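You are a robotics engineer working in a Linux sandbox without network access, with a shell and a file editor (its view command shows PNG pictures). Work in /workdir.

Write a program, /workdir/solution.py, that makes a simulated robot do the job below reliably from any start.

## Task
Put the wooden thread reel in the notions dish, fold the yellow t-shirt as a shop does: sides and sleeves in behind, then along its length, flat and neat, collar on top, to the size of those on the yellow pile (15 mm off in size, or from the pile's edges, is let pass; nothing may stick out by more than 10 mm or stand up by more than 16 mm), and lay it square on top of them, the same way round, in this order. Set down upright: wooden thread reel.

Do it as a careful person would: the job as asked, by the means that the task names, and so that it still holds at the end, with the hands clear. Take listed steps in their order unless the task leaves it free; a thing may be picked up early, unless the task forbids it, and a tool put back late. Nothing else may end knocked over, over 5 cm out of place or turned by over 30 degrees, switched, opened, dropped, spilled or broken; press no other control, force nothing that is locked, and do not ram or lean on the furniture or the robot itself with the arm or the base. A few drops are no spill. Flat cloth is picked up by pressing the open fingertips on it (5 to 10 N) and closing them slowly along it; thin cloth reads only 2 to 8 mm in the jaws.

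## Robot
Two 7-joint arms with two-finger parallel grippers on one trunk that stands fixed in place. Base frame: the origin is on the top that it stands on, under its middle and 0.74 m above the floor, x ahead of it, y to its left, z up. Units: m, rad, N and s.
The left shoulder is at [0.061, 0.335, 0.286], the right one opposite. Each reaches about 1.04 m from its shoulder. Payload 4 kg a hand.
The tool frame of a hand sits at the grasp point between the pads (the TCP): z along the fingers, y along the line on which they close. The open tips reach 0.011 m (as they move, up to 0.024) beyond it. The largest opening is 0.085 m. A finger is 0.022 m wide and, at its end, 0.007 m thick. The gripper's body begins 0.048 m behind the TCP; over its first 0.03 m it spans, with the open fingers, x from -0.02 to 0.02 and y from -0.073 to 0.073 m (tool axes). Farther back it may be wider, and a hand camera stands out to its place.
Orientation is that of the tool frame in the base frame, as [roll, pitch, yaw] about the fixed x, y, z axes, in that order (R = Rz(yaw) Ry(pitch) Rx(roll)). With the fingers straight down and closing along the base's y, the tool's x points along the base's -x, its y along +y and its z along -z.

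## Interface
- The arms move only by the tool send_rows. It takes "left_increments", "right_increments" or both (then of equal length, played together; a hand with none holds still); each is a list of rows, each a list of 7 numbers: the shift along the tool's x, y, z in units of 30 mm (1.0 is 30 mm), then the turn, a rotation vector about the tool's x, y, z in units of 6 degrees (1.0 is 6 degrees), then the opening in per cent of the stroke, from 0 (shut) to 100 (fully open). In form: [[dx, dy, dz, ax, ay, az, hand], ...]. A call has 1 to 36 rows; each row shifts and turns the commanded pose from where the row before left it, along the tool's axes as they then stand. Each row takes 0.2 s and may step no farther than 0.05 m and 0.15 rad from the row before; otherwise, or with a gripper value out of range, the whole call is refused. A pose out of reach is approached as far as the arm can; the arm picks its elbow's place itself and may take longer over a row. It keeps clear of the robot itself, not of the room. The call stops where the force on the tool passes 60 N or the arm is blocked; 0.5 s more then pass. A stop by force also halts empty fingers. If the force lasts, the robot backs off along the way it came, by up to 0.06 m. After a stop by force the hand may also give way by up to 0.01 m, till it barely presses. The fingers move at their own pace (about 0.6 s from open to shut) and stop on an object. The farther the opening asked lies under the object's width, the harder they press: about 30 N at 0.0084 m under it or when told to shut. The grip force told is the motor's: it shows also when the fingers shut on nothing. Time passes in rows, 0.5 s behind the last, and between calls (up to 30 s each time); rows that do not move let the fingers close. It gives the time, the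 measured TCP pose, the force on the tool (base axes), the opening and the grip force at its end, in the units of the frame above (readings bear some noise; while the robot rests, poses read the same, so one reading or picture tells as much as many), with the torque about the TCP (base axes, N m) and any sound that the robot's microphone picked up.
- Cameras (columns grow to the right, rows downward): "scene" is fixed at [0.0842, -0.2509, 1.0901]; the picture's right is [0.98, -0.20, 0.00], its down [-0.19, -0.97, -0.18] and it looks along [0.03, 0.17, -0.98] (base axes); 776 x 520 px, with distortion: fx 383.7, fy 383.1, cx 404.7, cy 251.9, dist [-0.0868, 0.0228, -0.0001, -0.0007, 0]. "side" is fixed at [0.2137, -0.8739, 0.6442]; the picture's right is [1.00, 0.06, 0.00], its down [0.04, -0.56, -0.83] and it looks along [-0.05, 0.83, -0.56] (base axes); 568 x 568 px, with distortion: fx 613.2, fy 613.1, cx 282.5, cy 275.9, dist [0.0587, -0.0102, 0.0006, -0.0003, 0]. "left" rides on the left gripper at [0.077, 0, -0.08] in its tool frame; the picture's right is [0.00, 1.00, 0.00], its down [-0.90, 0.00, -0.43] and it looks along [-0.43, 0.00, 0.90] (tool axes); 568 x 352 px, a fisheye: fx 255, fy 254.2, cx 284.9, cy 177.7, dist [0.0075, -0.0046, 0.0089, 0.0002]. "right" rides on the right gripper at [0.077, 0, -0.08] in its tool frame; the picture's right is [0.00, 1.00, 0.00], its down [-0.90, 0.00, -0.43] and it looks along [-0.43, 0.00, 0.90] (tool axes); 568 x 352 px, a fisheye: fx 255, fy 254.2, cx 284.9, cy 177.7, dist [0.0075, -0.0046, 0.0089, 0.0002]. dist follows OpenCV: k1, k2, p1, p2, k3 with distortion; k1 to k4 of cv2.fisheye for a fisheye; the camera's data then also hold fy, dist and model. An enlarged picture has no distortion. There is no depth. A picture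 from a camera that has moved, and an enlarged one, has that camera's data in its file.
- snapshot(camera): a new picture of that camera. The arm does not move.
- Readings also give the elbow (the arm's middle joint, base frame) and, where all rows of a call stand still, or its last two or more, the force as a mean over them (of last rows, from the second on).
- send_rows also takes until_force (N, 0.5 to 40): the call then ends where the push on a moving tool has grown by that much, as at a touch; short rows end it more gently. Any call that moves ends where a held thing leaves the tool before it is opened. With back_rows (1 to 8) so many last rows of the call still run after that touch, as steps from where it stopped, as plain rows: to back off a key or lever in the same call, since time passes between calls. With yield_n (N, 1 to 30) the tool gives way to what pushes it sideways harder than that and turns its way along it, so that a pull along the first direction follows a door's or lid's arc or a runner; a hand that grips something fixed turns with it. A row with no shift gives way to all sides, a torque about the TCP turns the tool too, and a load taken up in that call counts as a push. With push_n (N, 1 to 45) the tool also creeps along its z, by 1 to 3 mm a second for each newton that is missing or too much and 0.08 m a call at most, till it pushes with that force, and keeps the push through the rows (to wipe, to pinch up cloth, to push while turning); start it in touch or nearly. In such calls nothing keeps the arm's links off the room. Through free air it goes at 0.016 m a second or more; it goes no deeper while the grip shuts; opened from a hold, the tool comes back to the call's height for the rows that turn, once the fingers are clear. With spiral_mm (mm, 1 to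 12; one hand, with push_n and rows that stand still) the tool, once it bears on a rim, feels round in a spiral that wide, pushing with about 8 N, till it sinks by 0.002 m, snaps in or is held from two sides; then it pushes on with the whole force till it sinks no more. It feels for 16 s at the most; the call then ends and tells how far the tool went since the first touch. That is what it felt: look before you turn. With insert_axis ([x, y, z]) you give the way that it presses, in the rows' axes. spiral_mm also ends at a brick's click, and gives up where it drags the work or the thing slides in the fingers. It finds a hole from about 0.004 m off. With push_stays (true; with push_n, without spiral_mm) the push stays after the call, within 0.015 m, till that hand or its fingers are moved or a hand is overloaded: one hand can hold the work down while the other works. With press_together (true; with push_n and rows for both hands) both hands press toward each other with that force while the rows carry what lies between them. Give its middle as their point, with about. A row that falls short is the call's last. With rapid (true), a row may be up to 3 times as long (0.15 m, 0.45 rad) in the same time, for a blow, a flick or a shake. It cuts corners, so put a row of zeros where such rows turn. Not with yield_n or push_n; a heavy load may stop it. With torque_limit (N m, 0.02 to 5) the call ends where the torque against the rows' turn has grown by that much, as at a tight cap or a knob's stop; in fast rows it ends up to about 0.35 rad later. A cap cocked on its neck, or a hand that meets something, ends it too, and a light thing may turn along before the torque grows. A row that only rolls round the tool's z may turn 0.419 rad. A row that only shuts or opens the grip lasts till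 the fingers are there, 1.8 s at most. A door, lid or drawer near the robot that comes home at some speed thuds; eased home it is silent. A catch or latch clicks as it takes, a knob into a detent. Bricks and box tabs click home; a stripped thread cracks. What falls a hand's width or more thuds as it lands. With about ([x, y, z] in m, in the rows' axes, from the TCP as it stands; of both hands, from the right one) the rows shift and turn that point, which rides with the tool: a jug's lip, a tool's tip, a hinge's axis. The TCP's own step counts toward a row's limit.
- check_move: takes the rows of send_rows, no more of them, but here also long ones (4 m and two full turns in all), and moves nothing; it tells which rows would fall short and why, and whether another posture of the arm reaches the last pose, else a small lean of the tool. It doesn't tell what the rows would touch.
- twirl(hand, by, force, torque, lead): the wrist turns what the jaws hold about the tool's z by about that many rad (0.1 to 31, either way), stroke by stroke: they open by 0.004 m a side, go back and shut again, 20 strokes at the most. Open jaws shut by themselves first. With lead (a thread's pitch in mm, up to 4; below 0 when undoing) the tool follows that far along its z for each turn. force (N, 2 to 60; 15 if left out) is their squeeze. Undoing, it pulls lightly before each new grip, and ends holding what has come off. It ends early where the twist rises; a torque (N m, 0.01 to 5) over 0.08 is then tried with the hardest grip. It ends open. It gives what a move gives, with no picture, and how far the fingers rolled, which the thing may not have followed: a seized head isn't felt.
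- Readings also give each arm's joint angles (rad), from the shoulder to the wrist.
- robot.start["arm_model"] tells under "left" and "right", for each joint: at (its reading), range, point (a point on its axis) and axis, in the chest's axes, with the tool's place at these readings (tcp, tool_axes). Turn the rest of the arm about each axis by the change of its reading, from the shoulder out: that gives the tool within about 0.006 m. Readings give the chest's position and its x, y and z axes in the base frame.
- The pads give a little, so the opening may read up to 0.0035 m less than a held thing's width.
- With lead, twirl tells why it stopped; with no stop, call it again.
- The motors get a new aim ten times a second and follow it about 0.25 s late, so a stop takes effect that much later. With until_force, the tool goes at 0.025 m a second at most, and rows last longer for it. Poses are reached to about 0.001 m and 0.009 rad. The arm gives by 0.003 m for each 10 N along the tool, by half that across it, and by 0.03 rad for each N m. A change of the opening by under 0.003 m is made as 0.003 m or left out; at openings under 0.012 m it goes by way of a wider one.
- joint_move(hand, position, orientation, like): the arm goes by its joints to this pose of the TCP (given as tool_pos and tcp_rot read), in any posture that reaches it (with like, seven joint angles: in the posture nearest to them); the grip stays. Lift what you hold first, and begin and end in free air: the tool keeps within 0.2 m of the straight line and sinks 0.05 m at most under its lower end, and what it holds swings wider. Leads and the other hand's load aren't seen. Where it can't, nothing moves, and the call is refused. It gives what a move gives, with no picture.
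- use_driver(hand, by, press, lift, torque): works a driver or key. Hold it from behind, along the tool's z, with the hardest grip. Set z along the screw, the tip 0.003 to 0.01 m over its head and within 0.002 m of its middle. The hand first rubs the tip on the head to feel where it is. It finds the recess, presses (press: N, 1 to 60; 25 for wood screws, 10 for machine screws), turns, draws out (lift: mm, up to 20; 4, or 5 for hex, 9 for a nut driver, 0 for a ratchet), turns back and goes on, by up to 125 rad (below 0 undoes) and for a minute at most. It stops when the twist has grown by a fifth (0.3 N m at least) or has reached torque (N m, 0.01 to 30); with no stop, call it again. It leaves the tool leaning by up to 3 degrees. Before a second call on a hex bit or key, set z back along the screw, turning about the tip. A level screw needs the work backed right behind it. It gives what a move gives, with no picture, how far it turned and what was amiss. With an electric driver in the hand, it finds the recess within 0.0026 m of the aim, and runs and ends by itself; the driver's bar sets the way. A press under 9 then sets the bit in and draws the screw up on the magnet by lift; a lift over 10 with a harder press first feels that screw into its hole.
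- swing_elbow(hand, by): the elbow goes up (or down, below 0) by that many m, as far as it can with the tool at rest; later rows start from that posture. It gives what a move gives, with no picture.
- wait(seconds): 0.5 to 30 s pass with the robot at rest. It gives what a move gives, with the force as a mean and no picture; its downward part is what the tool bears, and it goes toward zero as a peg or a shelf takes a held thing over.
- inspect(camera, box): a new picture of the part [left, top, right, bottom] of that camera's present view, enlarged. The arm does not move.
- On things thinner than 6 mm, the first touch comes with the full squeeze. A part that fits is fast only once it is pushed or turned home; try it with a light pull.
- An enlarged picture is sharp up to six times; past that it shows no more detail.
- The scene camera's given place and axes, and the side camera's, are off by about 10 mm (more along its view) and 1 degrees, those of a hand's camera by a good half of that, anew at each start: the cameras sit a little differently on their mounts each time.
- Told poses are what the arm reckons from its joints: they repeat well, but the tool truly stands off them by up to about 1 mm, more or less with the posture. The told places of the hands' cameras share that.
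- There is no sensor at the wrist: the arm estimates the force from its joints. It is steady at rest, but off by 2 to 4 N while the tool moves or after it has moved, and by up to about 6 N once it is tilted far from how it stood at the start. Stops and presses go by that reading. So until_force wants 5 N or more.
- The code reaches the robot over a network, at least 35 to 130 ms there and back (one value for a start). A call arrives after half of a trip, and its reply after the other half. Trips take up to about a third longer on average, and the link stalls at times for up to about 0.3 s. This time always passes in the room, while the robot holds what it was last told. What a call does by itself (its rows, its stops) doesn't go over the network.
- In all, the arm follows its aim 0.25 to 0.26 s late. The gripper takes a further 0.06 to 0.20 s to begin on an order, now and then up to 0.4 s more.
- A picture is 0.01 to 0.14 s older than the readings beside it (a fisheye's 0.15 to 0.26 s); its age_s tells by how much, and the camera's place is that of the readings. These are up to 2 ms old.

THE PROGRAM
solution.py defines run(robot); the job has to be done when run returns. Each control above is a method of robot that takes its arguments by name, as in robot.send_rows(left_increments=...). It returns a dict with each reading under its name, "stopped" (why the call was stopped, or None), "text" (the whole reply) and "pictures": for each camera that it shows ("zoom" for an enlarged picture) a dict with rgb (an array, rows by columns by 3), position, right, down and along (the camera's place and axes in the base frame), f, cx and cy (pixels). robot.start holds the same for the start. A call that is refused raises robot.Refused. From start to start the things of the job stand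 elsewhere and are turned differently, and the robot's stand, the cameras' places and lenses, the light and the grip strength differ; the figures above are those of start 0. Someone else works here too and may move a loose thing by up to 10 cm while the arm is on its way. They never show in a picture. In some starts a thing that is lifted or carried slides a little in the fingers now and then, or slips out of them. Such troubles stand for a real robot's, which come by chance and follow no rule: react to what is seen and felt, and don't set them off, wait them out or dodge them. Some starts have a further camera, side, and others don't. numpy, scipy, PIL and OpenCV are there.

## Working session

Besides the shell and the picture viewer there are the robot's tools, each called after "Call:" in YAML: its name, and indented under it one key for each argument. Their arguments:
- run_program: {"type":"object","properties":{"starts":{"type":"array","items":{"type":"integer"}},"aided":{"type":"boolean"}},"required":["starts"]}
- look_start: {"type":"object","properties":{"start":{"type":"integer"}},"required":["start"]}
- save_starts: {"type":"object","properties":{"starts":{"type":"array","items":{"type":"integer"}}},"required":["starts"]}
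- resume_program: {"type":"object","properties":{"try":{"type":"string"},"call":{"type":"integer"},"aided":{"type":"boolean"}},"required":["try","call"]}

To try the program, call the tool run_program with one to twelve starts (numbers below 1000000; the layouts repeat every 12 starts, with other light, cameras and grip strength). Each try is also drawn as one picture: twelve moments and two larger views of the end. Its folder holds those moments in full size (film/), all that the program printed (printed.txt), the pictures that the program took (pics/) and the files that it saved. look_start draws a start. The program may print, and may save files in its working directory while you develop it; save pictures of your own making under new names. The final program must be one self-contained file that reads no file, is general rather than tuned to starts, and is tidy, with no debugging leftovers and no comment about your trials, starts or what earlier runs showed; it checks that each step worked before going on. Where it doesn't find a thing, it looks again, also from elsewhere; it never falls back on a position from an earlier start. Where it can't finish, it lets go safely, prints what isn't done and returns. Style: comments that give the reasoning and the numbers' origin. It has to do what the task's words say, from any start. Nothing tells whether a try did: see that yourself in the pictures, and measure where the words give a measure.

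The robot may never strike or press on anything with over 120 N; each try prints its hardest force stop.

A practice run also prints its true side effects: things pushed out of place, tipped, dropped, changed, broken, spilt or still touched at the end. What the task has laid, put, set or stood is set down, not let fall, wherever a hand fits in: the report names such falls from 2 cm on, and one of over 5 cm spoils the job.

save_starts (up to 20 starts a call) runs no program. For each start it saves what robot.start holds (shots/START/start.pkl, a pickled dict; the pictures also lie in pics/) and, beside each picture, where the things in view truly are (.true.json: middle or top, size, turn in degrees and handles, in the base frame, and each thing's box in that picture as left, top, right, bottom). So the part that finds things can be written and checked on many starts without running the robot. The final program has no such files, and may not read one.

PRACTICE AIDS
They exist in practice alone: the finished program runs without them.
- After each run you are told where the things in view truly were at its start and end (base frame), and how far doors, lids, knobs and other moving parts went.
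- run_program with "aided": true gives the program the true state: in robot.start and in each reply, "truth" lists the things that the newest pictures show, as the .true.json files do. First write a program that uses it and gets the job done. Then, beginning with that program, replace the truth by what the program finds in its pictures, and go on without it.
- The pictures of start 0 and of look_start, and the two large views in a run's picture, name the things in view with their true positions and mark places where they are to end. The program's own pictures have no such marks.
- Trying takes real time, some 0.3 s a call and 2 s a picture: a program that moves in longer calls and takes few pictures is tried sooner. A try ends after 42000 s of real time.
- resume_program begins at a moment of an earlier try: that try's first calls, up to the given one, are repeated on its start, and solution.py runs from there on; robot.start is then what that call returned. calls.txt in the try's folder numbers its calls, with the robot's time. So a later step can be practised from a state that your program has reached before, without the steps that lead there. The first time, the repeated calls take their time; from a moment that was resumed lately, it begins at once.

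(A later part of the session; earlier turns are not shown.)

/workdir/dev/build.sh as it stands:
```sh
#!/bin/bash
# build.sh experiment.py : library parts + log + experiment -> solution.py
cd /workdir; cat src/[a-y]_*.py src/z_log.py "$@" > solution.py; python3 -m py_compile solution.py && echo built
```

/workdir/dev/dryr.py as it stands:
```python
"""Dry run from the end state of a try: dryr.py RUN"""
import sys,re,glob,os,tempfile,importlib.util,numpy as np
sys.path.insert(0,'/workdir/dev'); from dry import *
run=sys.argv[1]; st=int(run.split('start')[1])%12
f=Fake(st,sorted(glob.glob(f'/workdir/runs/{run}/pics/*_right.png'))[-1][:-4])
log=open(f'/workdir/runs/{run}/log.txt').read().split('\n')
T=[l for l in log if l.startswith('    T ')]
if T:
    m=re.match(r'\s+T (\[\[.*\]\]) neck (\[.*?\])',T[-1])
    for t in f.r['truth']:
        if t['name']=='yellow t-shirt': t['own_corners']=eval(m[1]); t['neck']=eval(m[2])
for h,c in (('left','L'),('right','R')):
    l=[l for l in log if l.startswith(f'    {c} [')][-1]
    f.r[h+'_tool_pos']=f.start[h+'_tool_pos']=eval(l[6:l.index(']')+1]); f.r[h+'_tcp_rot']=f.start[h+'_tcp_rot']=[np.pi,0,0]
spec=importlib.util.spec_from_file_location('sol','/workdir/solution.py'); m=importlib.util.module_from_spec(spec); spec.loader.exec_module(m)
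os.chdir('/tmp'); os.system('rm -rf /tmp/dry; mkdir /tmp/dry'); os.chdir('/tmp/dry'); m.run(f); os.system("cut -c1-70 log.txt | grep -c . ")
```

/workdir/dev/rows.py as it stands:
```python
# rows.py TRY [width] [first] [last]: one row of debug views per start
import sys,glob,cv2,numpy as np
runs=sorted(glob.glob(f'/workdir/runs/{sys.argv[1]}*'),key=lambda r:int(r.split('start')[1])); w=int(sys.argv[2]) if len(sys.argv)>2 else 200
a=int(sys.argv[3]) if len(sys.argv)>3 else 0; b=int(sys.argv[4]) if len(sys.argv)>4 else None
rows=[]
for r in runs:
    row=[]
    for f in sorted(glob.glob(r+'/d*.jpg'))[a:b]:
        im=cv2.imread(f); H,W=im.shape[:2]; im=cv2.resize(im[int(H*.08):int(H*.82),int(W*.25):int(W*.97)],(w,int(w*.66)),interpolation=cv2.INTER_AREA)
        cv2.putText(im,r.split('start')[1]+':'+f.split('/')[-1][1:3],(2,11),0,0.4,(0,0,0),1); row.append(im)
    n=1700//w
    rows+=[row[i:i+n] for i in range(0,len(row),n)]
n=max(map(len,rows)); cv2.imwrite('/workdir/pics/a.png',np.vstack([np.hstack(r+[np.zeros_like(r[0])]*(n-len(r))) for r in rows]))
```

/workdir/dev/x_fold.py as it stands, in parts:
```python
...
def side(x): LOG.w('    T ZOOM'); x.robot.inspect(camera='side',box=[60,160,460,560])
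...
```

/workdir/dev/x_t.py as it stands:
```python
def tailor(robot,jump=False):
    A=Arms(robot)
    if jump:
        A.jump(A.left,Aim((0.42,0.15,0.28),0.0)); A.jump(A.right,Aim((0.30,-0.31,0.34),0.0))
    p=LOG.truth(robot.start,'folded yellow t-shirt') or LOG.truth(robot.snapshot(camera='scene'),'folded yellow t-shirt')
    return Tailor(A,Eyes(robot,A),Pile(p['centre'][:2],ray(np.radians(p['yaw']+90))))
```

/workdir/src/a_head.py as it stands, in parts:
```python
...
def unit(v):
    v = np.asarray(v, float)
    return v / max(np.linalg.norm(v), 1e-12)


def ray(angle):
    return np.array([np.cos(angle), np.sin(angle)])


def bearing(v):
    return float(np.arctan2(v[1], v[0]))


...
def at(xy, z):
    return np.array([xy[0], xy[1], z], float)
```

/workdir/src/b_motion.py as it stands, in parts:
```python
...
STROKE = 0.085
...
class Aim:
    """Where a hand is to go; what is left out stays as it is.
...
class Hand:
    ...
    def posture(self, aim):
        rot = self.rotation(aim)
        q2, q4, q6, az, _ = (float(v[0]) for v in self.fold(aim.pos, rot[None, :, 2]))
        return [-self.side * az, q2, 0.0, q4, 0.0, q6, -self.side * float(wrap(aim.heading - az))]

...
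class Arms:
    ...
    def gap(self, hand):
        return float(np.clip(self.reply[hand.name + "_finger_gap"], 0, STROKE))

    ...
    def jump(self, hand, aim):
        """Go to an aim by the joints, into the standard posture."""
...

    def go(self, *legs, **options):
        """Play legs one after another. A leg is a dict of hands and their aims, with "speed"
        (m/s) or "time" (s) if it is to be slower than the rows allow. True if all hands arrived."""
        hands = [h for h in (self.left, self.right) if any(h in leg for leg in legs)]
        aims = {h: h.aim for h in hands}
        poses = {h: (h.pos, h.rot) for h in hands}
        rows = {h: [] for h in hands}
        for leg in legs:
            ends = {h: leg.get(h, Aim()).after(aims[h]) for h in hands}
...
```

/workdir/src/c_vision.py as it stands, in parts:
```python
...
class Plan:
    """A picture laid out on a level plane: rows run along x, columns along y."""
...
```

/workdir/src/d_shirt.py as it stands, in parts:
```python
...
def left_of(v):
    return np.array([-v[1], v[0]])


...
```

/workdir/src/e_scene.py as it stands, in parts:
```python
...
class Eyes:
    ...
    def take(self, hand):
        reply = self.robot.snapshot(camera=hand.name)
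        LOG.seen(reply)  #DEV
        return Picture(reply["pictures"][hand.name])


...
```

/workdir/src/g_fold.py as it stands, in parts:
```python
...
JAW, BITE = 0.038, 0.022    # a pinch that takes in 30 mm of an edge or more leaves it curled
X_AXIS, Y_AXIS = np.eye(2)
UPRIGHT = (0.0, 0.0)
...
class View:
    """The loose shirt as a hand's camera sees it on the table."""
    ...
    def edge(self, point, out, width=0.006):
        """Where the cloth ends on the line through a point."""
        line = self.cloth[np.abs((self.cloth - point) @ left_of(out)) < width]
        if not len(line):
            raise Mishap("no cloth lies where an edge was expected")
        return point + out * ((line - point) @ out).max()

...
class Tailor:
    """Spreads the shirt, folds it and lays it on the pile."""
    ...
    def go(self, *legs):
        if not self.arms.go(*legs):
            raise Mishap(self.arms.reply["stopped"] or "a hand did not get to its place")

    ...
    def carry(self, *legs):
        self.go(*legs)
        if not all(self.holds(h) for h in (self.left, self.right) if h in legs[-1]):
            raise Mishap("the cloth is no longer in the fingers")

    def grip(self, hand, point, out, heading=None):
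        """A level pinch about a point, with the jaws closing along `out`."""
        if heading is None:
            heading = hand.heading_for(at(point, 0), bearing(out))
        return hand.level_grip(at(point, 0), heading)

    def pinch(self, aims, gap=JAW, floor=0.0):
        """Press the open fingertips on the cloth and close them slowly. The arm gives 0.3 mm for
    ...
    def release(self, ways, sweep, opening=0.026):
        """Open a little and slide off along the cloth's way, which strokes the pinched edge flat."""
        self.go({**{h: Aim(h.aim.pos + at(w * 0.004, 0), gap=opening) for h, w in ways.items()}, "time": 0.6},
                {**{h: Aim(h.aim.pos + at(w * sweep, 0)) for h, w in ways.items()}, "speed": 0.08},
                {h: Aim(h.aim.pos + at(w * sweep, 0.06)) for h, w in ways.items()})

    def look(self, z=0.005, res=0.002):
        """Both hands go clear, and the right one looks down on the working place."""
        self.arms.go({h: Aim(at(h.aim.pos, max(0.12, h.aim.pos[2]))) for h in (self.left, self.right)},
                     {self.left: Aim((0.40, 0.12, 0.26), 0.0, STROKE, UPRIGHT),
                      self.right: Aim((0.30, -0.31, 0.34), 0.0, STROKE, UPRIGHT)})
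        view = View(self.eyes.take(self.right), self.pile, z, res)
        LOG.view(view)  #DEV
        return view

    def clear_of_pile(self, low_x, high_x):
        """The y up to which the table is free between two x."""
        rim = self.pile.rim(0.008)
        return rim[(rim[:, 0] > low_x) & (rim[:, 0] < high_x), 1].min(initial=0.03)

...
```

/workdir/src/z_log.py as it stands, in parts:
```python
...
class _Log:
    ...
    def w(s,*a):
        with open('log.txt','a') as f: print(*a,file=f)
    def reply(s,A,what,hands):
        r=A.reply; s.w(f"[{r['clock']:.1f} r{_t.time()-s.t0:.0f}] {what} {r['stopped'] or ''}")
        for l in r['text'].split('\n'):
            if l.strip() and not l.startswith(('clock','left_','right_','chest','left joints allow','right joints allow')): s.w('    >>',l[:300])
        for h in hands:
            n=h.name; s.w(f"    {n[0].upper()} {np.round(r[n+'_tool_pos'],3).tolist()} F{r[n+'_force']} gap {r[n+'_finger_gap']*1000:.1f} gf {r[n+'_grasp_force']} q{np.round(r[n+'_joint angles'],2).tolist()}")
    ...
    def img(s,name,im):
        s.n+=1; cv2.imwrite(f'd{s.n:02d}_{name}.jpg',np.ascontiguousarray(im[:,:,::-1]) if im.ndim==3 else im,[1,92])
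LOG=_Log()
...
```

View /workdir/pics/a.png

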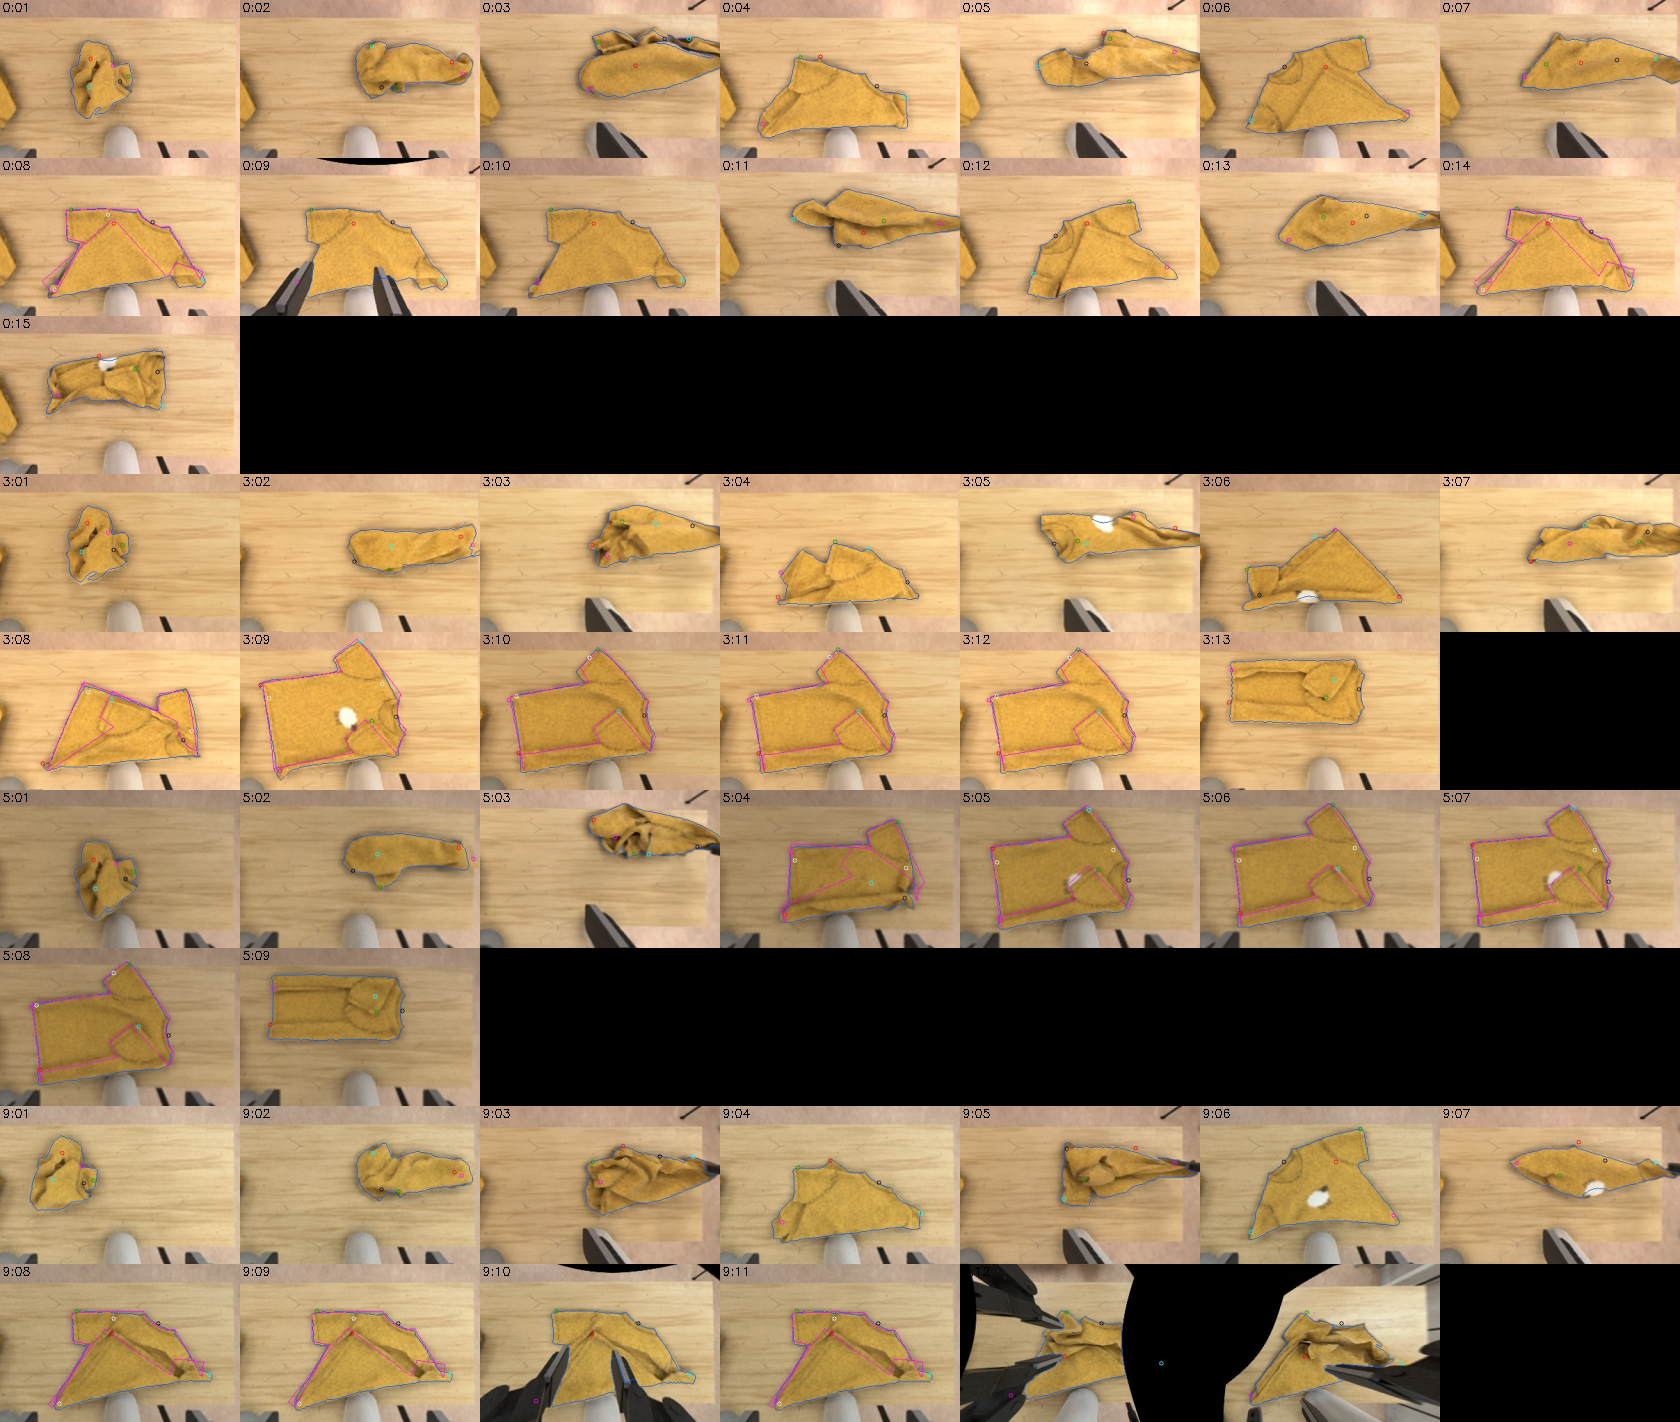

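```bash
cd /workdir
for s in 0 3 9; do echo == $s; grep -A4 'arrived=False' runs/015_start$s/log.txt | grep -v '^STEP\|^    T' | cut -c1-220 | head -14; done; tail -2 runs/015_start5/calls.txt
cat > dev/e13.py <<'E'
def hem_over(T):
    L,R=T.left,T.right; v=T.look(0.008,0.001)
    (cx,cy),(a,b),ang=cv2.minAreaRect(v.cloth.astype(np.float32)); along=ray(np.radians(ang)); 
    if a<b: along=left_of(along); a,b=b,a
    along*=np.sign(along[1]); out=-left_of(along); mid=np.array([cx,cy]); LOG.w('strip',mid,a,b,bearing(along))
    hemmid=mid+along*(a/2-0.03)
    pts={L:v.edge(v.edge(hemmid,-out)+out*0.018,along,0.004)-along*BITE,R:v.edge(v.edge(hemmid,out)-out*0.018,along,0.004)-along*BITE}
    hd=bearing(out)
    aims={L:Aim(at(pts[L]+along*JAW/2,0),hd-np.pi,None,0.05*out),R:Aim(at(pts[R]+along*JAW/2,0),hd,None,-0.05*out)}
    LOG.mark(v,aims)
    T.go({L:Aim((0.24,0.0,0.2),-np.pi/2),R:Aim((0.40,-0.2,0.2))},{L:Aim((0.23,-0.06,0.12),-np.pi,JAW,(0.05,0))})
    T.pinch(aims)
    span=(pts[R]-pts[L])@out+0.002; xs={L:0.305-span/2,R:0.305+span/2}
    crease=T.clear_of_pile(0.2,0.41)-0.02; collar=crease-0.19; top=collar+0.39-0.03
    def both(y,z,speed=0.15,**k): return {L:Aim((xs[L],y,z),**k),R:Aim((xs[R],y,z),**k),'speed':speed}
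    leg=both(crease+0.03,0.085); leg[L].lean=(0.1,0); leg[R].lean=(-0.1,0); leg[L].heading=-np.pi; leg[R].heading=0
    T.carry({h:Aim(at(h.aim.pos,0.04)) for h in xs},leg,both(top,0.075)); LOG.side(T)
    T.carry(both(top-0.04,0.12),both(top-0.15,0.14)); LOG.side(T)
    leg=both(collar+0.11,0.09); leg[L].lean=(0.1,-0.35); leg[R].lean=(-0.1,-0.35)
    T.carry(leg,both(collar+0.035,0.026)); LOG.side(T)
    T.release({h:-Y_AXIS for h in xs},0.03)
    T.go({L:Aim((0.26,-0.05,0.2),-np.pi/2)})
    v=T.look(0.02,0.001); LOG.side(T)
def run(robot):
    T=tailor(robot); LOG.zoom=True
    hem_over(T); print(LOG.t['top_z'],LOG.t['corners'])
E
dev/build.sh dev/x_t.py dev/e13.py; sed -i 's/^os.chdir(.\/tmp.); os.system/os.chdir("\/tmp"); os.system/' dev/dryr.py; python3 dev/dryr.py 015_start5; ls runs/015_start5/pics | head -5
```

```text
== 0
[67.5 r407] go 2 rows {'until_force': 5} arrived=False stopped in row 2 (left hand): the force on the tool changed by as much as was asked; the commanded pose now lies on the row's line, as far along as the tool got
    >> stopped in row 2 (left hand): the force on the tool changed by as much as was asked; the commanded pose now lies on the row's line, as far along as the tool got
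    L [0.47, -0.134, 0.303] F[-0.5, -4.4, 0.6] gap 3.2 gf 29.1 q[0.71, 0.84, -0.46, 0.63, 0.34, 1.7, 0.59]
    R [0.469, -0.536, 0.302] F[-1.4, 4.1, 0.5] gap 3.2 gf 21.5 q[0.12, 0.47, 0.94, 1.44, -0.38, 1.43, -0.75]
span 0.3811979101099282
--
[156.3 r995] go 2 rows {'until_force': 5} arrived=False stopped in row 2 (left hand): the force on the tool changed by as much as was asked; the commanded pose now lies on the row's line, as far along as the tool got
    >> stopped in row 2 (left hand): the force on the tool changed by as much as was asked; the commanded pose now lies on the row's line, as far along as the tool got
    L [0.47, -0.106, 0.303] F[0.7, -2.9, -0.2] gap 5.6 gf 22.9 q[0.65, 0.78, -0.46, 0.76, 0.31, 1.65, 0.61]
    R [0.47, -0.563, 0.304] F[-0.4, 3.6, 0.6] gap 2.4 gf 29.9 q[0.18, 0.61, 1.25, 1.39, -0.58, 1.54, -0.53]
span 0.43735419237344086
--
[172.6 r1056] go 25 rows {} arrived=False 
    >> left hand out of reach, approached as far as the arm can: row 17 (row 17: the arm would meet the other arm; short by 0.012 m and 0.052 rad)
== 3
[113.6 r662] go 2 rows {'until_force': 5} arrived=False stopped in row 2 (left hand): the force on the tool changed by as much as was asked; the commanded pose now lies on the row's line, as far along as the tool got
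    >> stopped in row 2 (left hand): the force on the tool changed by as much as was asked; the commanded pose now lies on the row's line, as far along as the tool got
    L [0.469, -0.11, 0.302] F[-1.8, -1.0, -1.3] gap 5.2 gf 26.9 q[0.65, 0.79, -0.48, 0.75, 0.34, 1.65, 0.59]
    R [0.47, -0.56, 0.304] F[0.1, 1.2, -0.4] gap 3.2 gf 10.5 q[0.16, 0.57, 1.17, 1.4, -0.52, 1.51, -0.59]
span 0.4301577097306513
--
[158.1 r979] go 2 rows {'until_force': 5} arrived=False stopped in row 2 (left hand): the force on the tool changed by as much as was asked; the commanded pose now lies on the row's line, as far along as the tool got
    >> stopped in row 2 (left hand): the force on the tool changed by as much as was asked; the commanded pose now lies on the row's line, as far along as the tool got
    L [0.47, -0.103, 0.304] F[-2.7, -1.4, -1.1] gap 3.2 gf 26.4 q[0.62, 0.78, -0.52, 0.79, 0.35, 1.63, 0.59]
    R [0.469, -0.566, 0.303] F[0.5, 2.5, -0.2] gap 1.2 gf 27.0 q[2.2, -0.44, 2.57, 1.38, 0.24, 1.39, -1.2]
span 0.4435387414654875
--
[217.0 r1282] go 19 rows {} arrived=False 
    >> left hand out of reach, approached as far as the arm can: row 8 (row 8: the arm would meet the other arm; short by 0.012 m and 0.052 rad)
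== 9
[169.3 r1070] go 16 rows {} arrived=False 
    >> left hand out of reach, approached as far as the arm can: row 9 (row 9: the arm would meet the other arm; short by 0.012 m and 0.017 rad)
    L [0.135, -0.096, 0.137] F[-0.3, 0.3, 0.6] gap 49.9 gf 0.0 q[0.75, 0.75, -1.04, 1.78, 0.74, 1.06, -1.35]
    R [0.312, -0.309, 0.146] F[-0.7, -0.1, -0.1] gap 49.6 gf 0.1 q[1.22, 0.71, 1.76, 2.36, -0.79, 1.11, 0.96]
[170.3 r1075] go 3 rows {} arrived=False 
    >> left hand out of reach, approached as far as the arm can: row 2 (row 2: the arm would meet the other arm; short by 0.014 m and 0.07 rad)
    L [0.135, -0.097, 0.162] F[-1.0, -0.8, -2.5] gap 46.0 gf 0.2 q[0.72, 0.73, -1.1, 1.75, 0.72, 1.12, -1.2]
    R [0.311, -0.309, 0.185] F[0.0, 0.4, -0.4] gap 45.6 gf 0.1 q[1.31, 0.68, 1.9, 2.28, -0.67, 1.22, 0.85]
[173.0 r1086] go 10 rows {} arrived=True 
--
[178.6 r1111] go 16 rows {} arrived=False 
    >> left hand out of reach, approached as far as the arm can: row 10 (row 10: the arm would meet the other arm; short by 0.012 m and 0.017 rad)
    L [0.103, -0.12, 0.119] F[0.1, 0.3, -0.5] gap 46.4 gf 0.1 q[1.36, 0.56, -0.15, 1.76, 0.11, 0.83, -0.74]
    R [0.313, -0.308, 0.123] F[0.5, 0.0, 0.1] gap 45.6 gf 0.0 q[1.15, 0.69, 1.62, 2.39, -0.84, 1.02, 0.97]
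58 177.3 s send_rows
59 177.4 s snapshot
built
40
0.093 [[0.13, -0.315, 0.017], [0.271, -0.362, 0.003], [0.319, -0.227, 0.005], [0.168, -0.207, 0.009]]
000_left.json
000_left.png
000_right.json
000_right.png
000_scene.json
```

```bash
cd /workdir; python3 - <<'E'
s=open('src/b_motion.py').read()
s=s.replace('''    def go(self, *legs, **options):''','''    def settle(self, hand):
        """The elbow wanders in the course of many rows; bring it back before it gets in the way."""
        if np.abs(np.subtract(self.reply[hand.name + "_joint angles"], hand.posture(hand.aim))).max() > 0.35:
            self.jump(hand, Aim())

    def go(self, *legs, **options):''')
open('src/b_motion.py','w').write(s)
s=open('src/g_fold.py').read()
s=s.replace('''        view = View(self.eyes.take(self.right), self.pile, z, res)''','''        self.arms.settle(self.left)
        self.arms.settle(self.right)
        view = View(self.eyes.take(self.right), self.pile, z, res)''')
open('src/g_fold.py','w').write(s)
E
dev/build.sh dev/x_t.py dev/e13.py; python3 dev/dryr.py 015_start5
```

```text
built
44
0.093 [[0.13, -0.315, 0.017], [0.271, -0.362, 0.003], [0.319, -0.227, 0.005], [0.168, -0.207, 0.009]]
```

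Call:
resume_program:
  try: "015_start5"
  call: 59
  aided: true

```text
start 5: the program ran to its end; ended at 211 s after 18 calls; force stops 0; side effects: none; picture: runs/016_start5/film.png
truly, at the start (base frame, m): wooden thread reel middle [0.151, 0.303, 0.025], turned 88.0 degrees; notions dish top [0.296, 0.332, 0.004], turned 80.0 degrees; yellow t-shirt middle [0.213, -0.28, 0.029], its own corners (two of the hem, then the upper outer ends) [[0.268, -0.249, 0.002], [0.257, -0.315, 0.002], [0.232, -0.364, 0.004], [0.185, -0.256, 0.001]], the middle of its top edge [0.213, -0.342, 0.027], 21% lying open; folded yellow t-shirt middle [0.186, 0.117, 0.03], turned 85.0 degrees
truly, at the end (base frame, m): wooden thread reel middle [0.151, 0.303, 0.025], turned 88.0 degrees; notions dish top [0.296, 0.332, 0.004], turned 80.0 degrees; yellow t-shirt middle [0.314, -0.098, 0.01], its own corners (two of the hem, then the upper outer ends) [[0.224, -0.183, 0.012], [0.358, -0.191, 0.008], [0.305, -0.129, 0.014], [0.352, -0.122, 0.005]], the middle of its top edge [0.314, -0.201, 0.002], 33% lying open; folded yellow t-shirt middle [0.186, 0.117, 0.03], turned 85.0 degrees; folded yellow t-shirt middle [0.193, 0.124, 0.01], turned 82.0 degrees; notions dish middle [0.296, 0.332, 0.014], turned 80.0 degrees
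truly, parts that move: dress form torso turns from 0 (shut) to 360 (open) degrees: -0 at the start, -0 to -0 on the way, -0 at the end; red buttons drawer slides from 0 (shut) to 129 (open) mm: 0 at the start, 0 to 0 on the way, 0 at the end; red beads drawer slides from 0 (shut) to 129 (open) mm: 0 at the start, 0 to 0 on the way, 0 at the end
0.032 [[0.215, -0.015, 0.017], [0.193, -0.181, 0.008], [0.417, -0.181, 0.004], [0.406, -0.017, 0.011]]
```

```bash
cd /workdir; dev/see.sh - 3 520 60 100 500 450
```

```text
[178.4 r874] go 2 rows {} arrived=True 
[180.7 r876] jump 
[184.4 r878] jump 
strip [ 0.29986715 -0.25738442] 0.39627954363822937 0.1940022110939026 1.5570040818254853
[190.9 r884] go 27 rows {} arrived=True 
[193.3 r892] go 9 rows {} arrived=True 
[195.1 r909] go 6 rows {} arrived=True 
[197.7 r931] go 10 rows {} arrived=True 
[199.7 r951] go 7 rows {} arrived=True 
[202.0 r975] go 8 rows {} arrived=True 
[204.0 r993] go 7 rows {} arrived=True 
[207.6 r999] go 15 rows {} arrived=True 
[210.8 r1002] go 13 rows {} arrived=True 
77 211.1 s inspect
```

View /workdir/pics/a.png

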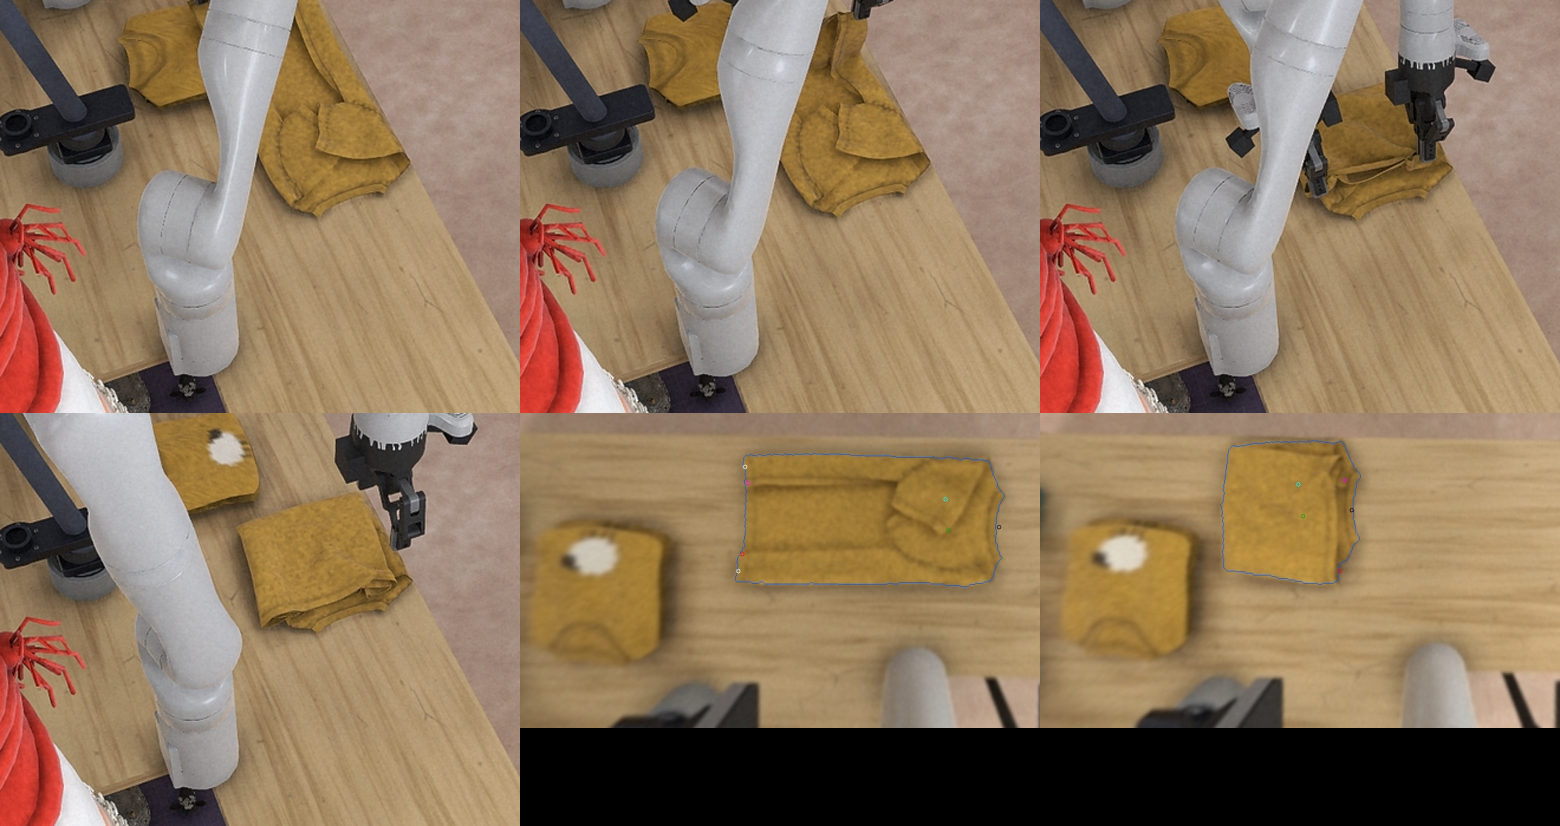

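```bash
cd /workdir; grep -E '^    T \[|^    [LR] ' runs/016_start5/log.txt | cut -c1-125 | sed -n 5,26p | sed 's/ gf.*//'
cat > dev/e13.py <<'E'
def hem_over(T):
    L,R=T.left,T.right; v=T.look(0.008,0.001)
    (cx,cy),(a,b),ang=cv2.minAreaRect(v.cloth.astype(np.float32)); along=ray(np.radians(ang)); 
    if a<b: along=left_of(along); a,b=b,a
    along*=np.sign(along[1]); out=-left_of(along); mid=np.array([cx,cy]); LOG.w('strip',mid,a,b,bearing(along))
    hemmid=mid+along*(a/2-0.03)
    pts={L:v.edge(v.edge(hemmid,-out)+out*0.018,along,0.004)-along*BITE,R:v.edge(v.edge(hemmid,out)-out*0.018,along,0.004)-along*BITE}
    hd=bearing(out)
    aims={L:Aim(at(pts[L]+along*JAW/2,0),hd-np.pi,None,0.05*out),R:Aim(at(pts[R]+along*JAW/2,0),hd,None,-0.05*out)}
    LOG.mark(v,aims)
    T.go({L:Aim((0.24,0.0,0.2),-np.pi/2),R:Aim((0.40,-0.2,0.2))},{L:Aim((0.23,-0.06,0.12),-np.pi,JAW,(0.05,0))})
    T.pinch(aims)
    hem=(pts[L]+pts[R])/2; off={h:np.array([(pts[h]-mid)@out,(pts[h]-hem)@along]) for h in pts}
    crease=T.clear_of_pile(0.2,0.41)-0.02; collar=crease-0.19; top=collar+0.39-0.008
    def both(y,z,speed=0.15,**k): return {L:Aim(at(off[L]+[0.305,y],z),**k),R:Aim(at(off[R]+[0.305,y],z),**k),'speed':speed}
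    leg=both(crease+0.03,0.085); leg[L].lean=(0.1,0); leg[R].lean=(-0.1,0); leg[L].heading=-np.pi; leg[R].heading=0
    T.carry({h:Aim(at(h.aim.pos,0.04)) for h in off},leg,both(top,0.075))
    T.carry(both(top-0.04,0.12),both(top-0.17,0.15)); T.eyes.take(L); T.eyes.take(R)
    leg=both(collar+0.11,0.09); leg[L].lean=(0.1,-0.35); leg[R].lean=(-0.1,-0.35)
    T.carry(leg,both(collar+0.025,0.024)); LOG.side(T)
    T.release({h:-Y_AXIS for h in off},0.03)
    T.go({L:Aim((0.26,-0.05,0.2),-np.pi/2)})
    v=T.look(0.02,0.001); LOG.side(T)
def run(robot):
    T=tailor(robot); LOG.zoom=True
    hem_over(T); print(LOG.t['top_z'],LOG.t['corners'])
E
dev/build.sh dev/x_t.py dev/e13.py; python3 dev/dryr.py 015_start5
```

```text
    T [[0.249, -0.069, 0.009], [0.354, -0.077, 0.013], [0.284, -0.373, 0.019], [0.33, -0.369, 0.009]] neck [0.289, -0.448, 0.
    L [0.229, -0.06, 0.143] F[-1.0, 0.8, -0.5] gap 38.4
    R [0.401, -0.201, 0.223] F[2.9, 2.3, 0.7] gap 85.1
    L [0.223, -0.065, 0.026] F[-1.3, 0.1, 9.0] gap 39.1
    R [0.379, -0.075, 0.026] F[0.9, 0.7, 11.9] gap 38.9
    L [0.224, -0.063, 0.028] F[-0.1, -1.6, 10.4] gap 1.6
    R [0.381, -0.074, 0.028] F[1.2, -1.3, 14.2] gap 7.6
    L [0.224, 0.162, 0.1] F[-0.4, -0.1, -1.3] gap 1.6
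    R [0.385, 0.16, 0.099] F[1.7, 0.7, 0.7] gap 2.8
    T [[0.248, 0.167, 0.082], [0.361, 0.158, 0.088], [0.306, -0.119, 0.019], [0.352, -0.113, 0.009]] neck [0.316, -0.195, 0.0
    L [0.225, 0.009, 0.162] F[0.1, 0.5, 0.6] gap 1.6
    R [0.385, 0.009, 0.163] F[2.9, 2.7, 0.6] gap 2.8
    T [[0.241, 0.018, 0.143], [0.362, 0.007, 0.153], [0.306, -0.119, 0.019], [0.352, -0.113, 0.009]] neck [0.316, -0.195, 0.0
    L [0.223, -0.158, 0.046] F[0.9, 1.6, -0.4] gap 1.6
    R [0.386, -0.157, 0.046] F[2.2, 3.1, 1.4] gap 2.8
    T [[0.239, -0.156, 0.027], [0.362, -0.164, 0.037], [0.305, -0.13, 0.013], [0.352, -0.122, 0.005]] neck [0.314, -0.201, 0.
    L [0.224, -0.187, 0.107] F[-0.5, 1.8, -0.8] gap 25.5
    R [0.386, -0.188, 0.106] F[2.7, 2.4, 0.4] gap 26.0
    L [0.259, -0.042, 0.222] F[0.7, 0.4, -0.9] gap 25.5
    L [0.401, 0.121, 0.283] F[-0.5, -0.3, -0.4] gap 85.1
    R [0.3, -0.308, 0.364] F[2.1, 0.9, 1.5] gap 84.9
    T [[0.224, -0.183, 0.012], [0.358, -0.191, 0.008], [0.305, -0.129, 0.014], [0.352, -0.122, 0.005]] neck [0.314, -0.201, 0
built
42
0.093 [[0.13, -0.315, 0.017], [0.271, -0.362, 0.003], [0.319, -0.227, 0.005], [0.168, -0.207, 0.009]]
```

Call:
resume_program:
  try: "015_start5"
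  call: 59
  aided: true

```text
start 5: the program ran to its end; ended at 214 s after 18 calls; force stops 0; side effects: none; picture: runs/017_start5/film.png
truly, at the start (base frame, m): wooden thread reel middle [0.151, 0.303, 0.025], turned 88.0 degrees; notions dish top [0.296, 0.332, 0.004], turned 80.0 degrees; yellow t-shirt middle [0.213, -0.28, 0.029], its own corners (two of the hem, then the upper outer ends) [[0.268, -0.249, 0.002], [0.257, -0.315, 0.002], [0.232, -0.364, 0.004], [0.185, -0.256, 0.001]], the middle of its top edge [0.213, -0.342, 0.027], 21% lying open; folded yellow t-shirt middle [0.186, 0.117, 0.03], turned 85.0 degrees
truly, at the end (base frame, m): wooden thread reel middle [0.151, 0.303, 0.025], turned 88.0 degrees; notions dish top [0.296, 0.332, 0.004], turned 80.0 degrees; yellow t-shirt middle [0.31, -0.091, 0.011], its own corners (two of the hem, then the upper outer ends) [[0.252, -0.18, 0.009], [0.358, -0.196, 0.004], [0.296, -0.117, 0.009], [0.342, -0.111, 0.006]], the middle of its top edge [0.298, -0.187, 0.002], 30% lying open; folded yellow t-shirt middle [0.186, 0.117, 0.03], turned 85.0 degrees; folded yellow t-shirt middle [0.193, 0.124, 0.01], turned 82.0 degrees; notions dish middle [0.296, 0.332, 0.014], turned 80.0 degrees
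truly, parts that move: red buttons drawer slides from 0 (shut) to 129 (open) mm: 0 at the start, 0 to 0 on the way, 0 at the end; red beads drawer slides from 0 (shut) to 129 (open) mm: 0 at the start, 0 to 0 on the way, 0 at the end; red thread drawer slides from 0 (shut) to 129 (open) mm: 0 at the start, 0 to 0 on the way, 0 at the end
0.036 [[0.211, -0.182, 0.014], [0.388, -0.193, 0.008], [0.407, -0.017, 0.024], [0.217, -0.001, 0.02]]
```

```bash
cd /workdir; dev/see.sh - 4 420 200 100 500 400 | tail -1; r=runs/$(ls runs | tail -1); grep '^    T \[' $r/log.txt | cut -c1-150; python3 - $r <<'E'
import sys,glob,cv2,numpy as np
r=sys.argv[1]; a=cv2.imread('pics/a.png'); b=np.hstack([cv2.imread(sorted(glob.glob(r+'/pics/*_left.png'))[-1]),cv2.imread(sorted(glob.glob(r+'/pics/*_right.png'))[-2])])
cv2.imwrite('pics/a.png',np.vstack([a,cv2.copyMakeBorder(b,0,0,0,a.shape[1]-b.shape[1],0)]))
E
```

```text
77 214.0 s inspect
    T [[0.249, -0.069, 0.009], [0.354, -0.077, 0.013], [0.284, -0.373, 0.019], [0.33, -0.369, 0.009]] neck [0.289, -0.448, 0.002] open 0.6 top 0.026 [
    T [[0.25, 0.019, 0.157], [0.358, 0.001, 0.156], [0.295, -0.099, 0.019], [0.341, -0.095, 0.009]] neck [0.301, -0.175, 0.002] open 0.38 top 0.159 [[
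    T [[0.25, 0.019, 0.157], [0.358, 0.001, 0.156], [0.295, -0.099, 0.019], [0.341, -0.095, 0.009]] neck [0.301, -0.175, 0.002] open 0.38 top 0.159 [[
    T [[0.248, -0.174, 0.034], [0.358, -0.184, 0.029], [0.296, -0.118, 0.009], [0.342, -0.112, 0.006]] neck [0.297, -0.187, 0.002] open 0.3 top 0.038 
    T [[0.252, -0.18, 0.009], [0.358, -0.196, 0.004], [0.296, -0.117, 0.009], [0.342, -0.111, 0.006]] neck [0.298, -0.187, 0.002] open 0.3 top 0.036 [
    T [[0.252, -0.18, 0.009], [0.358, -0.196, 0.004], [0.296, -0.117, 0.009], [0.342, -0.111, 0.006]] neck [0.298, -0.187, 0.002] open 0.3 top 0.036 [
```

View /workdir/pics/a.png

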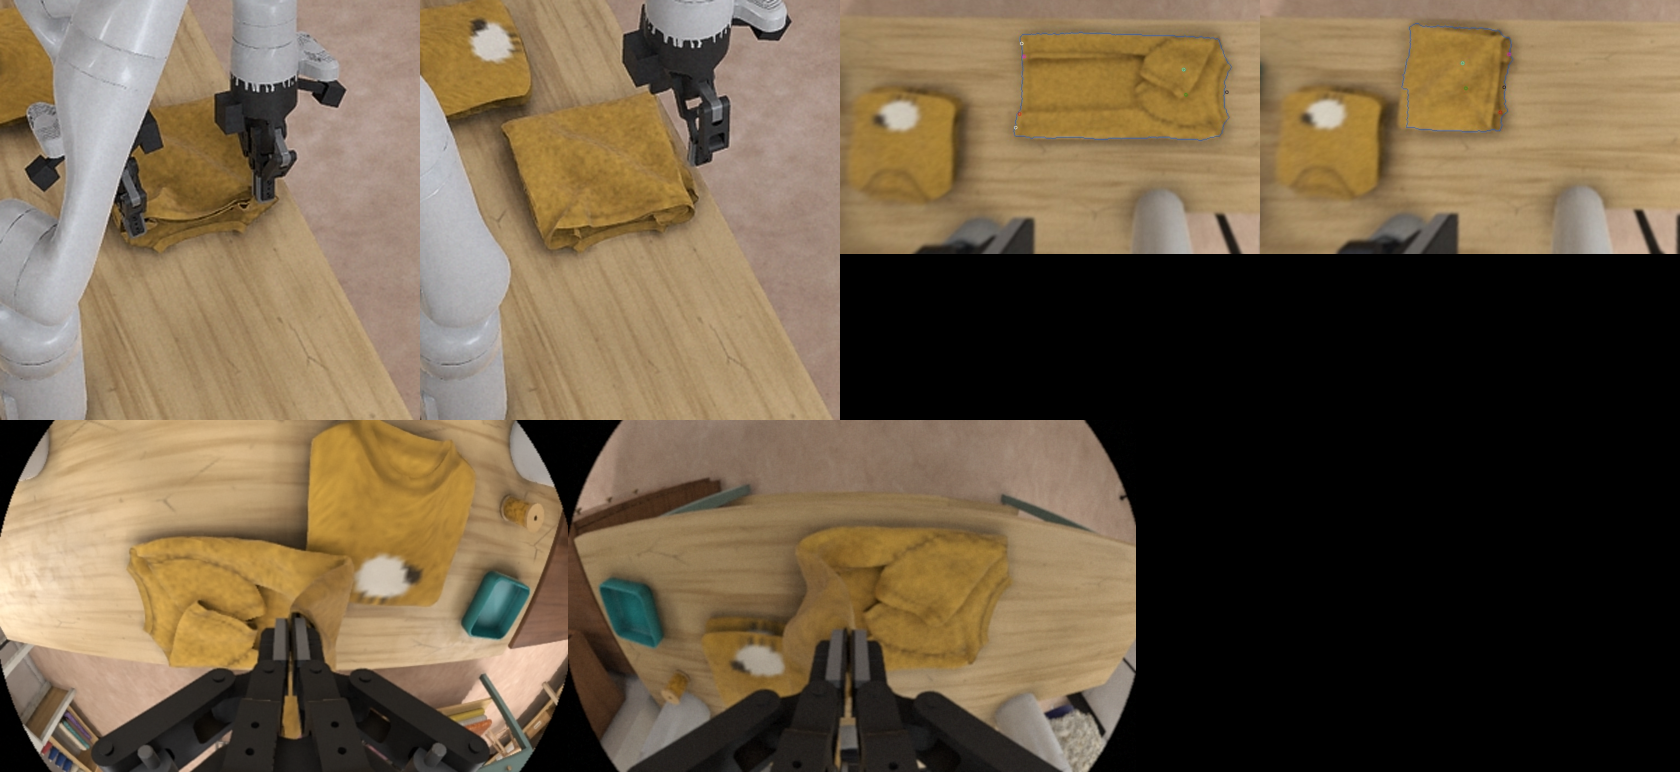

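```bash
cd /workdir
cat > dev/e14.py <<'E'
def transfer(T):
    L,R=T.left,T.right; v=T.look(0.015,0.001); pile=T.pile
    mid=v.cloth.mean(0); up=-Y_AXIS; gap=0.044
    pts={}; aims={}; outs={L:unit([1,-1]),R:unit([-1,-1])}
    for h,o in outs.items():
        c=v.cloth[(v.cloth@o).argmax()]; sx=np.array([np.sign(o[0]),0])
        c=np.array([v.edge(c-up*0.025-sx*0.02,sx)[0],v.edge(c-sx*0.015-up*0.02,up)[1]])
        pts[h]=c-o*0.028; aims[h]=T.grip(h,pts[h]+o*gap/2,o,np.radians(45 if h is L else -45))
    LOG.mark(v,aims); LOG.w(pts.values(),[(a.heading,a.lean) for a in aims.values()])
    T.go({R:Aim((0.25,-0.26,0.16),-np.pi/4,gap)},{L:Aim((0.42,-0.15,0.14),np.pi/4,gap)})
    T.pinch(aims,gap); T.carry({h:Aim(at(h.aim.pos,0.04)) for h in aims}); LOG.side(T); LOG.w('gaps',T.arms.gap(L),T.arms.gap(R))
    c0=(L.aim.pos+R.aim.pos)[:2]/2; half=np.linalg.norm(L.aim.pos-R.aim.pos)/2; a0=bearing(L.aim.pos-R.aim.pos); LOG.w('half',half)
    def both(c,z,a,toe,tilt=0.0,splay=0.2,speed=0.15):
        e=ray(a); f=left_of(e)
        return {L:Aim(at(c+e*half,z),a+toe,None,-splay*e+tilt*f),R:Aim(at(c-e*half,z),a-toe,None,splay*e+tilt*f),'speed':speed}
    f=left_of(ray(a0)); a1=bearing(pile.up)%(2*np.pi)-np.pi/2
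    T.carry(both(c0+f*0.03,0.10,a0,0.5,0,0.1),both(c0+f*0.09,0.17,a0,0.25),both(c0+f*0.13,0.25,a0+0.2,0.0)); LOG.side(T)
    far=pile.middle-pile.up*0.10
    T.carry(both(far,0.25,a1,0.0)); LOG.side(T)
    T.carry(both(far+pile.up*0.01,0.215,a1,0),both(far+pile.up*0.08,0.18,a1,-0.1,0.15),both(far+pile.up*0.15,0.11,a1,-0.3,0.3),both(far+pile.up*0.185,0.056,a1,-0.5,0.4,speed=0.1)); LOG.side(T)
    T.release({h:pile.up for h in aims},0.015,0.03)
    T.go({h:Aim(h.aim.pos+[0.08,0,0.08]) for h in aims})
    T.go({L:Aim((0.45,0.30,0.3),0.0,STROKE,UPRIGHT),R:Aim((0.26,0.05,0.27),0.0,STROKE,UPRIGHT)})
    p=T.eyes.take(R); pl=Plan(p,(0.02,-0.1),(0.40,0.32),0.06,0.001); LOG.img('end',pl.rgb[::-1,::-1])
    T.go({R:Aim((0.42,-0.05,0.12),0.0,STROKE,(-0.7,0.3))}); T.eyes.take(R); LOG.side(T)
def run(robot):
    T=tailor(robot); LOG.zoom=True
    transfer(T); print(LOG.t['top_z'],LOG.t['corners'])
E
dev/build.sh dev/x_t.py dev/e14.py; python3 dev/dryr.py 017_start5
```

```text
built
55
0.093 [[0.13, -0.315, 0.017], [0.271, -0.362, 0.003], [0.319, -0.227, 0.005], [0.168, -0.207, 0.009]]
```

Call:
resume_program:
  try: "017_start5"
  call: 77
  aided: true

```text
start 5: the program ran to its end; ended at 246 s after 20 calls; force stops 0; side effects: none; picture: runs/018_start5/film.png
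truly, at the start (base frame, m): wooden thread reel middle [0.151, 0.303, 0.025], turned 88.0 degrees; notions dish top [0.296, 0.332, 0.004], turned 80.0 degrees; yellow t-shirt middle [0.213, -0.28, 0.029], its own corners (two of the hem, then the upper outer ends) [[0.268, -0.249, 0.002], [0.257, -0.315, 0.002], [0.232, -0.364, 0.004], [0.185, -0.256, 0.001]], the middle of its top edge [0.213, -0.342, 0.027], 21% lying open; folded yellow t-shirt middle [0.186, 0.117, 0.03], turned 85.0 degrees
truly, at the end (base frame, m): wooden thread reel middle [0.151, 0.303, 0.025], turned 88.0 degrees; notions dish top [0.296, 0.332, 0.004], turned 80.0 degrees; yellow t-shirt middle [0.249, 0.07, 0.031], its own corners (two of the hem, then the upper outer ends) [[0.087, 0.077, 0.044], [0.121, 0.181, 0.045], [0.318, 0.026, 0.015], [0.331, 0.067, 0.007]], the middle of its top edge [0.375, -0.008, 0.002], 54% lying open; folded yellow t-shirt middle [0.186, 0.117, 0.03], turned 85.0 degrees; folded yellow t-shirt middle [0.193, 0.124, 0.01], turned 82.0 degrees; notions dish middle [0.296, 0.332, 0.014], turned 80.0 degrees; red bobbins drawer middle [0.195, 0.6, 0.354], slid to 0.0 (shut 0.0, open 0.129); red thread drawer middle [0.195, 0.6, 0.262], slid to 0.0 (shut 0.0, open 0.129); red beads drawer middle [0.195, 0.6, 0.17], slid to 0.0 (shut 0.0, open 0.129)
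truly, parts that move: red buttons drawer slides from 0 (shut) to 129 (open) mm: 0 at the start, 0 to 0 on the way, 0 at the end; red beads drawer slides from 0 (shut) to 129 (open) mm: 0 at the start, 0 to 0 on the way, 0 at the end; red thread drawer slides from 0 (shut) to 129 (open) mm: 0 at the start, 0 to 0 on the way, 0 at the end; red bobbins drawer slides from 0 (shut) to 129 (open) mm: 0 at the start, 0 to 0 on the way, 0 at the end
0.084 [[0.062, 0.045, 0.022], [0.319, -0.074, 0.005], [0.416, 0.089, 0.002], [0.103, 0.215, 0.035]]
```

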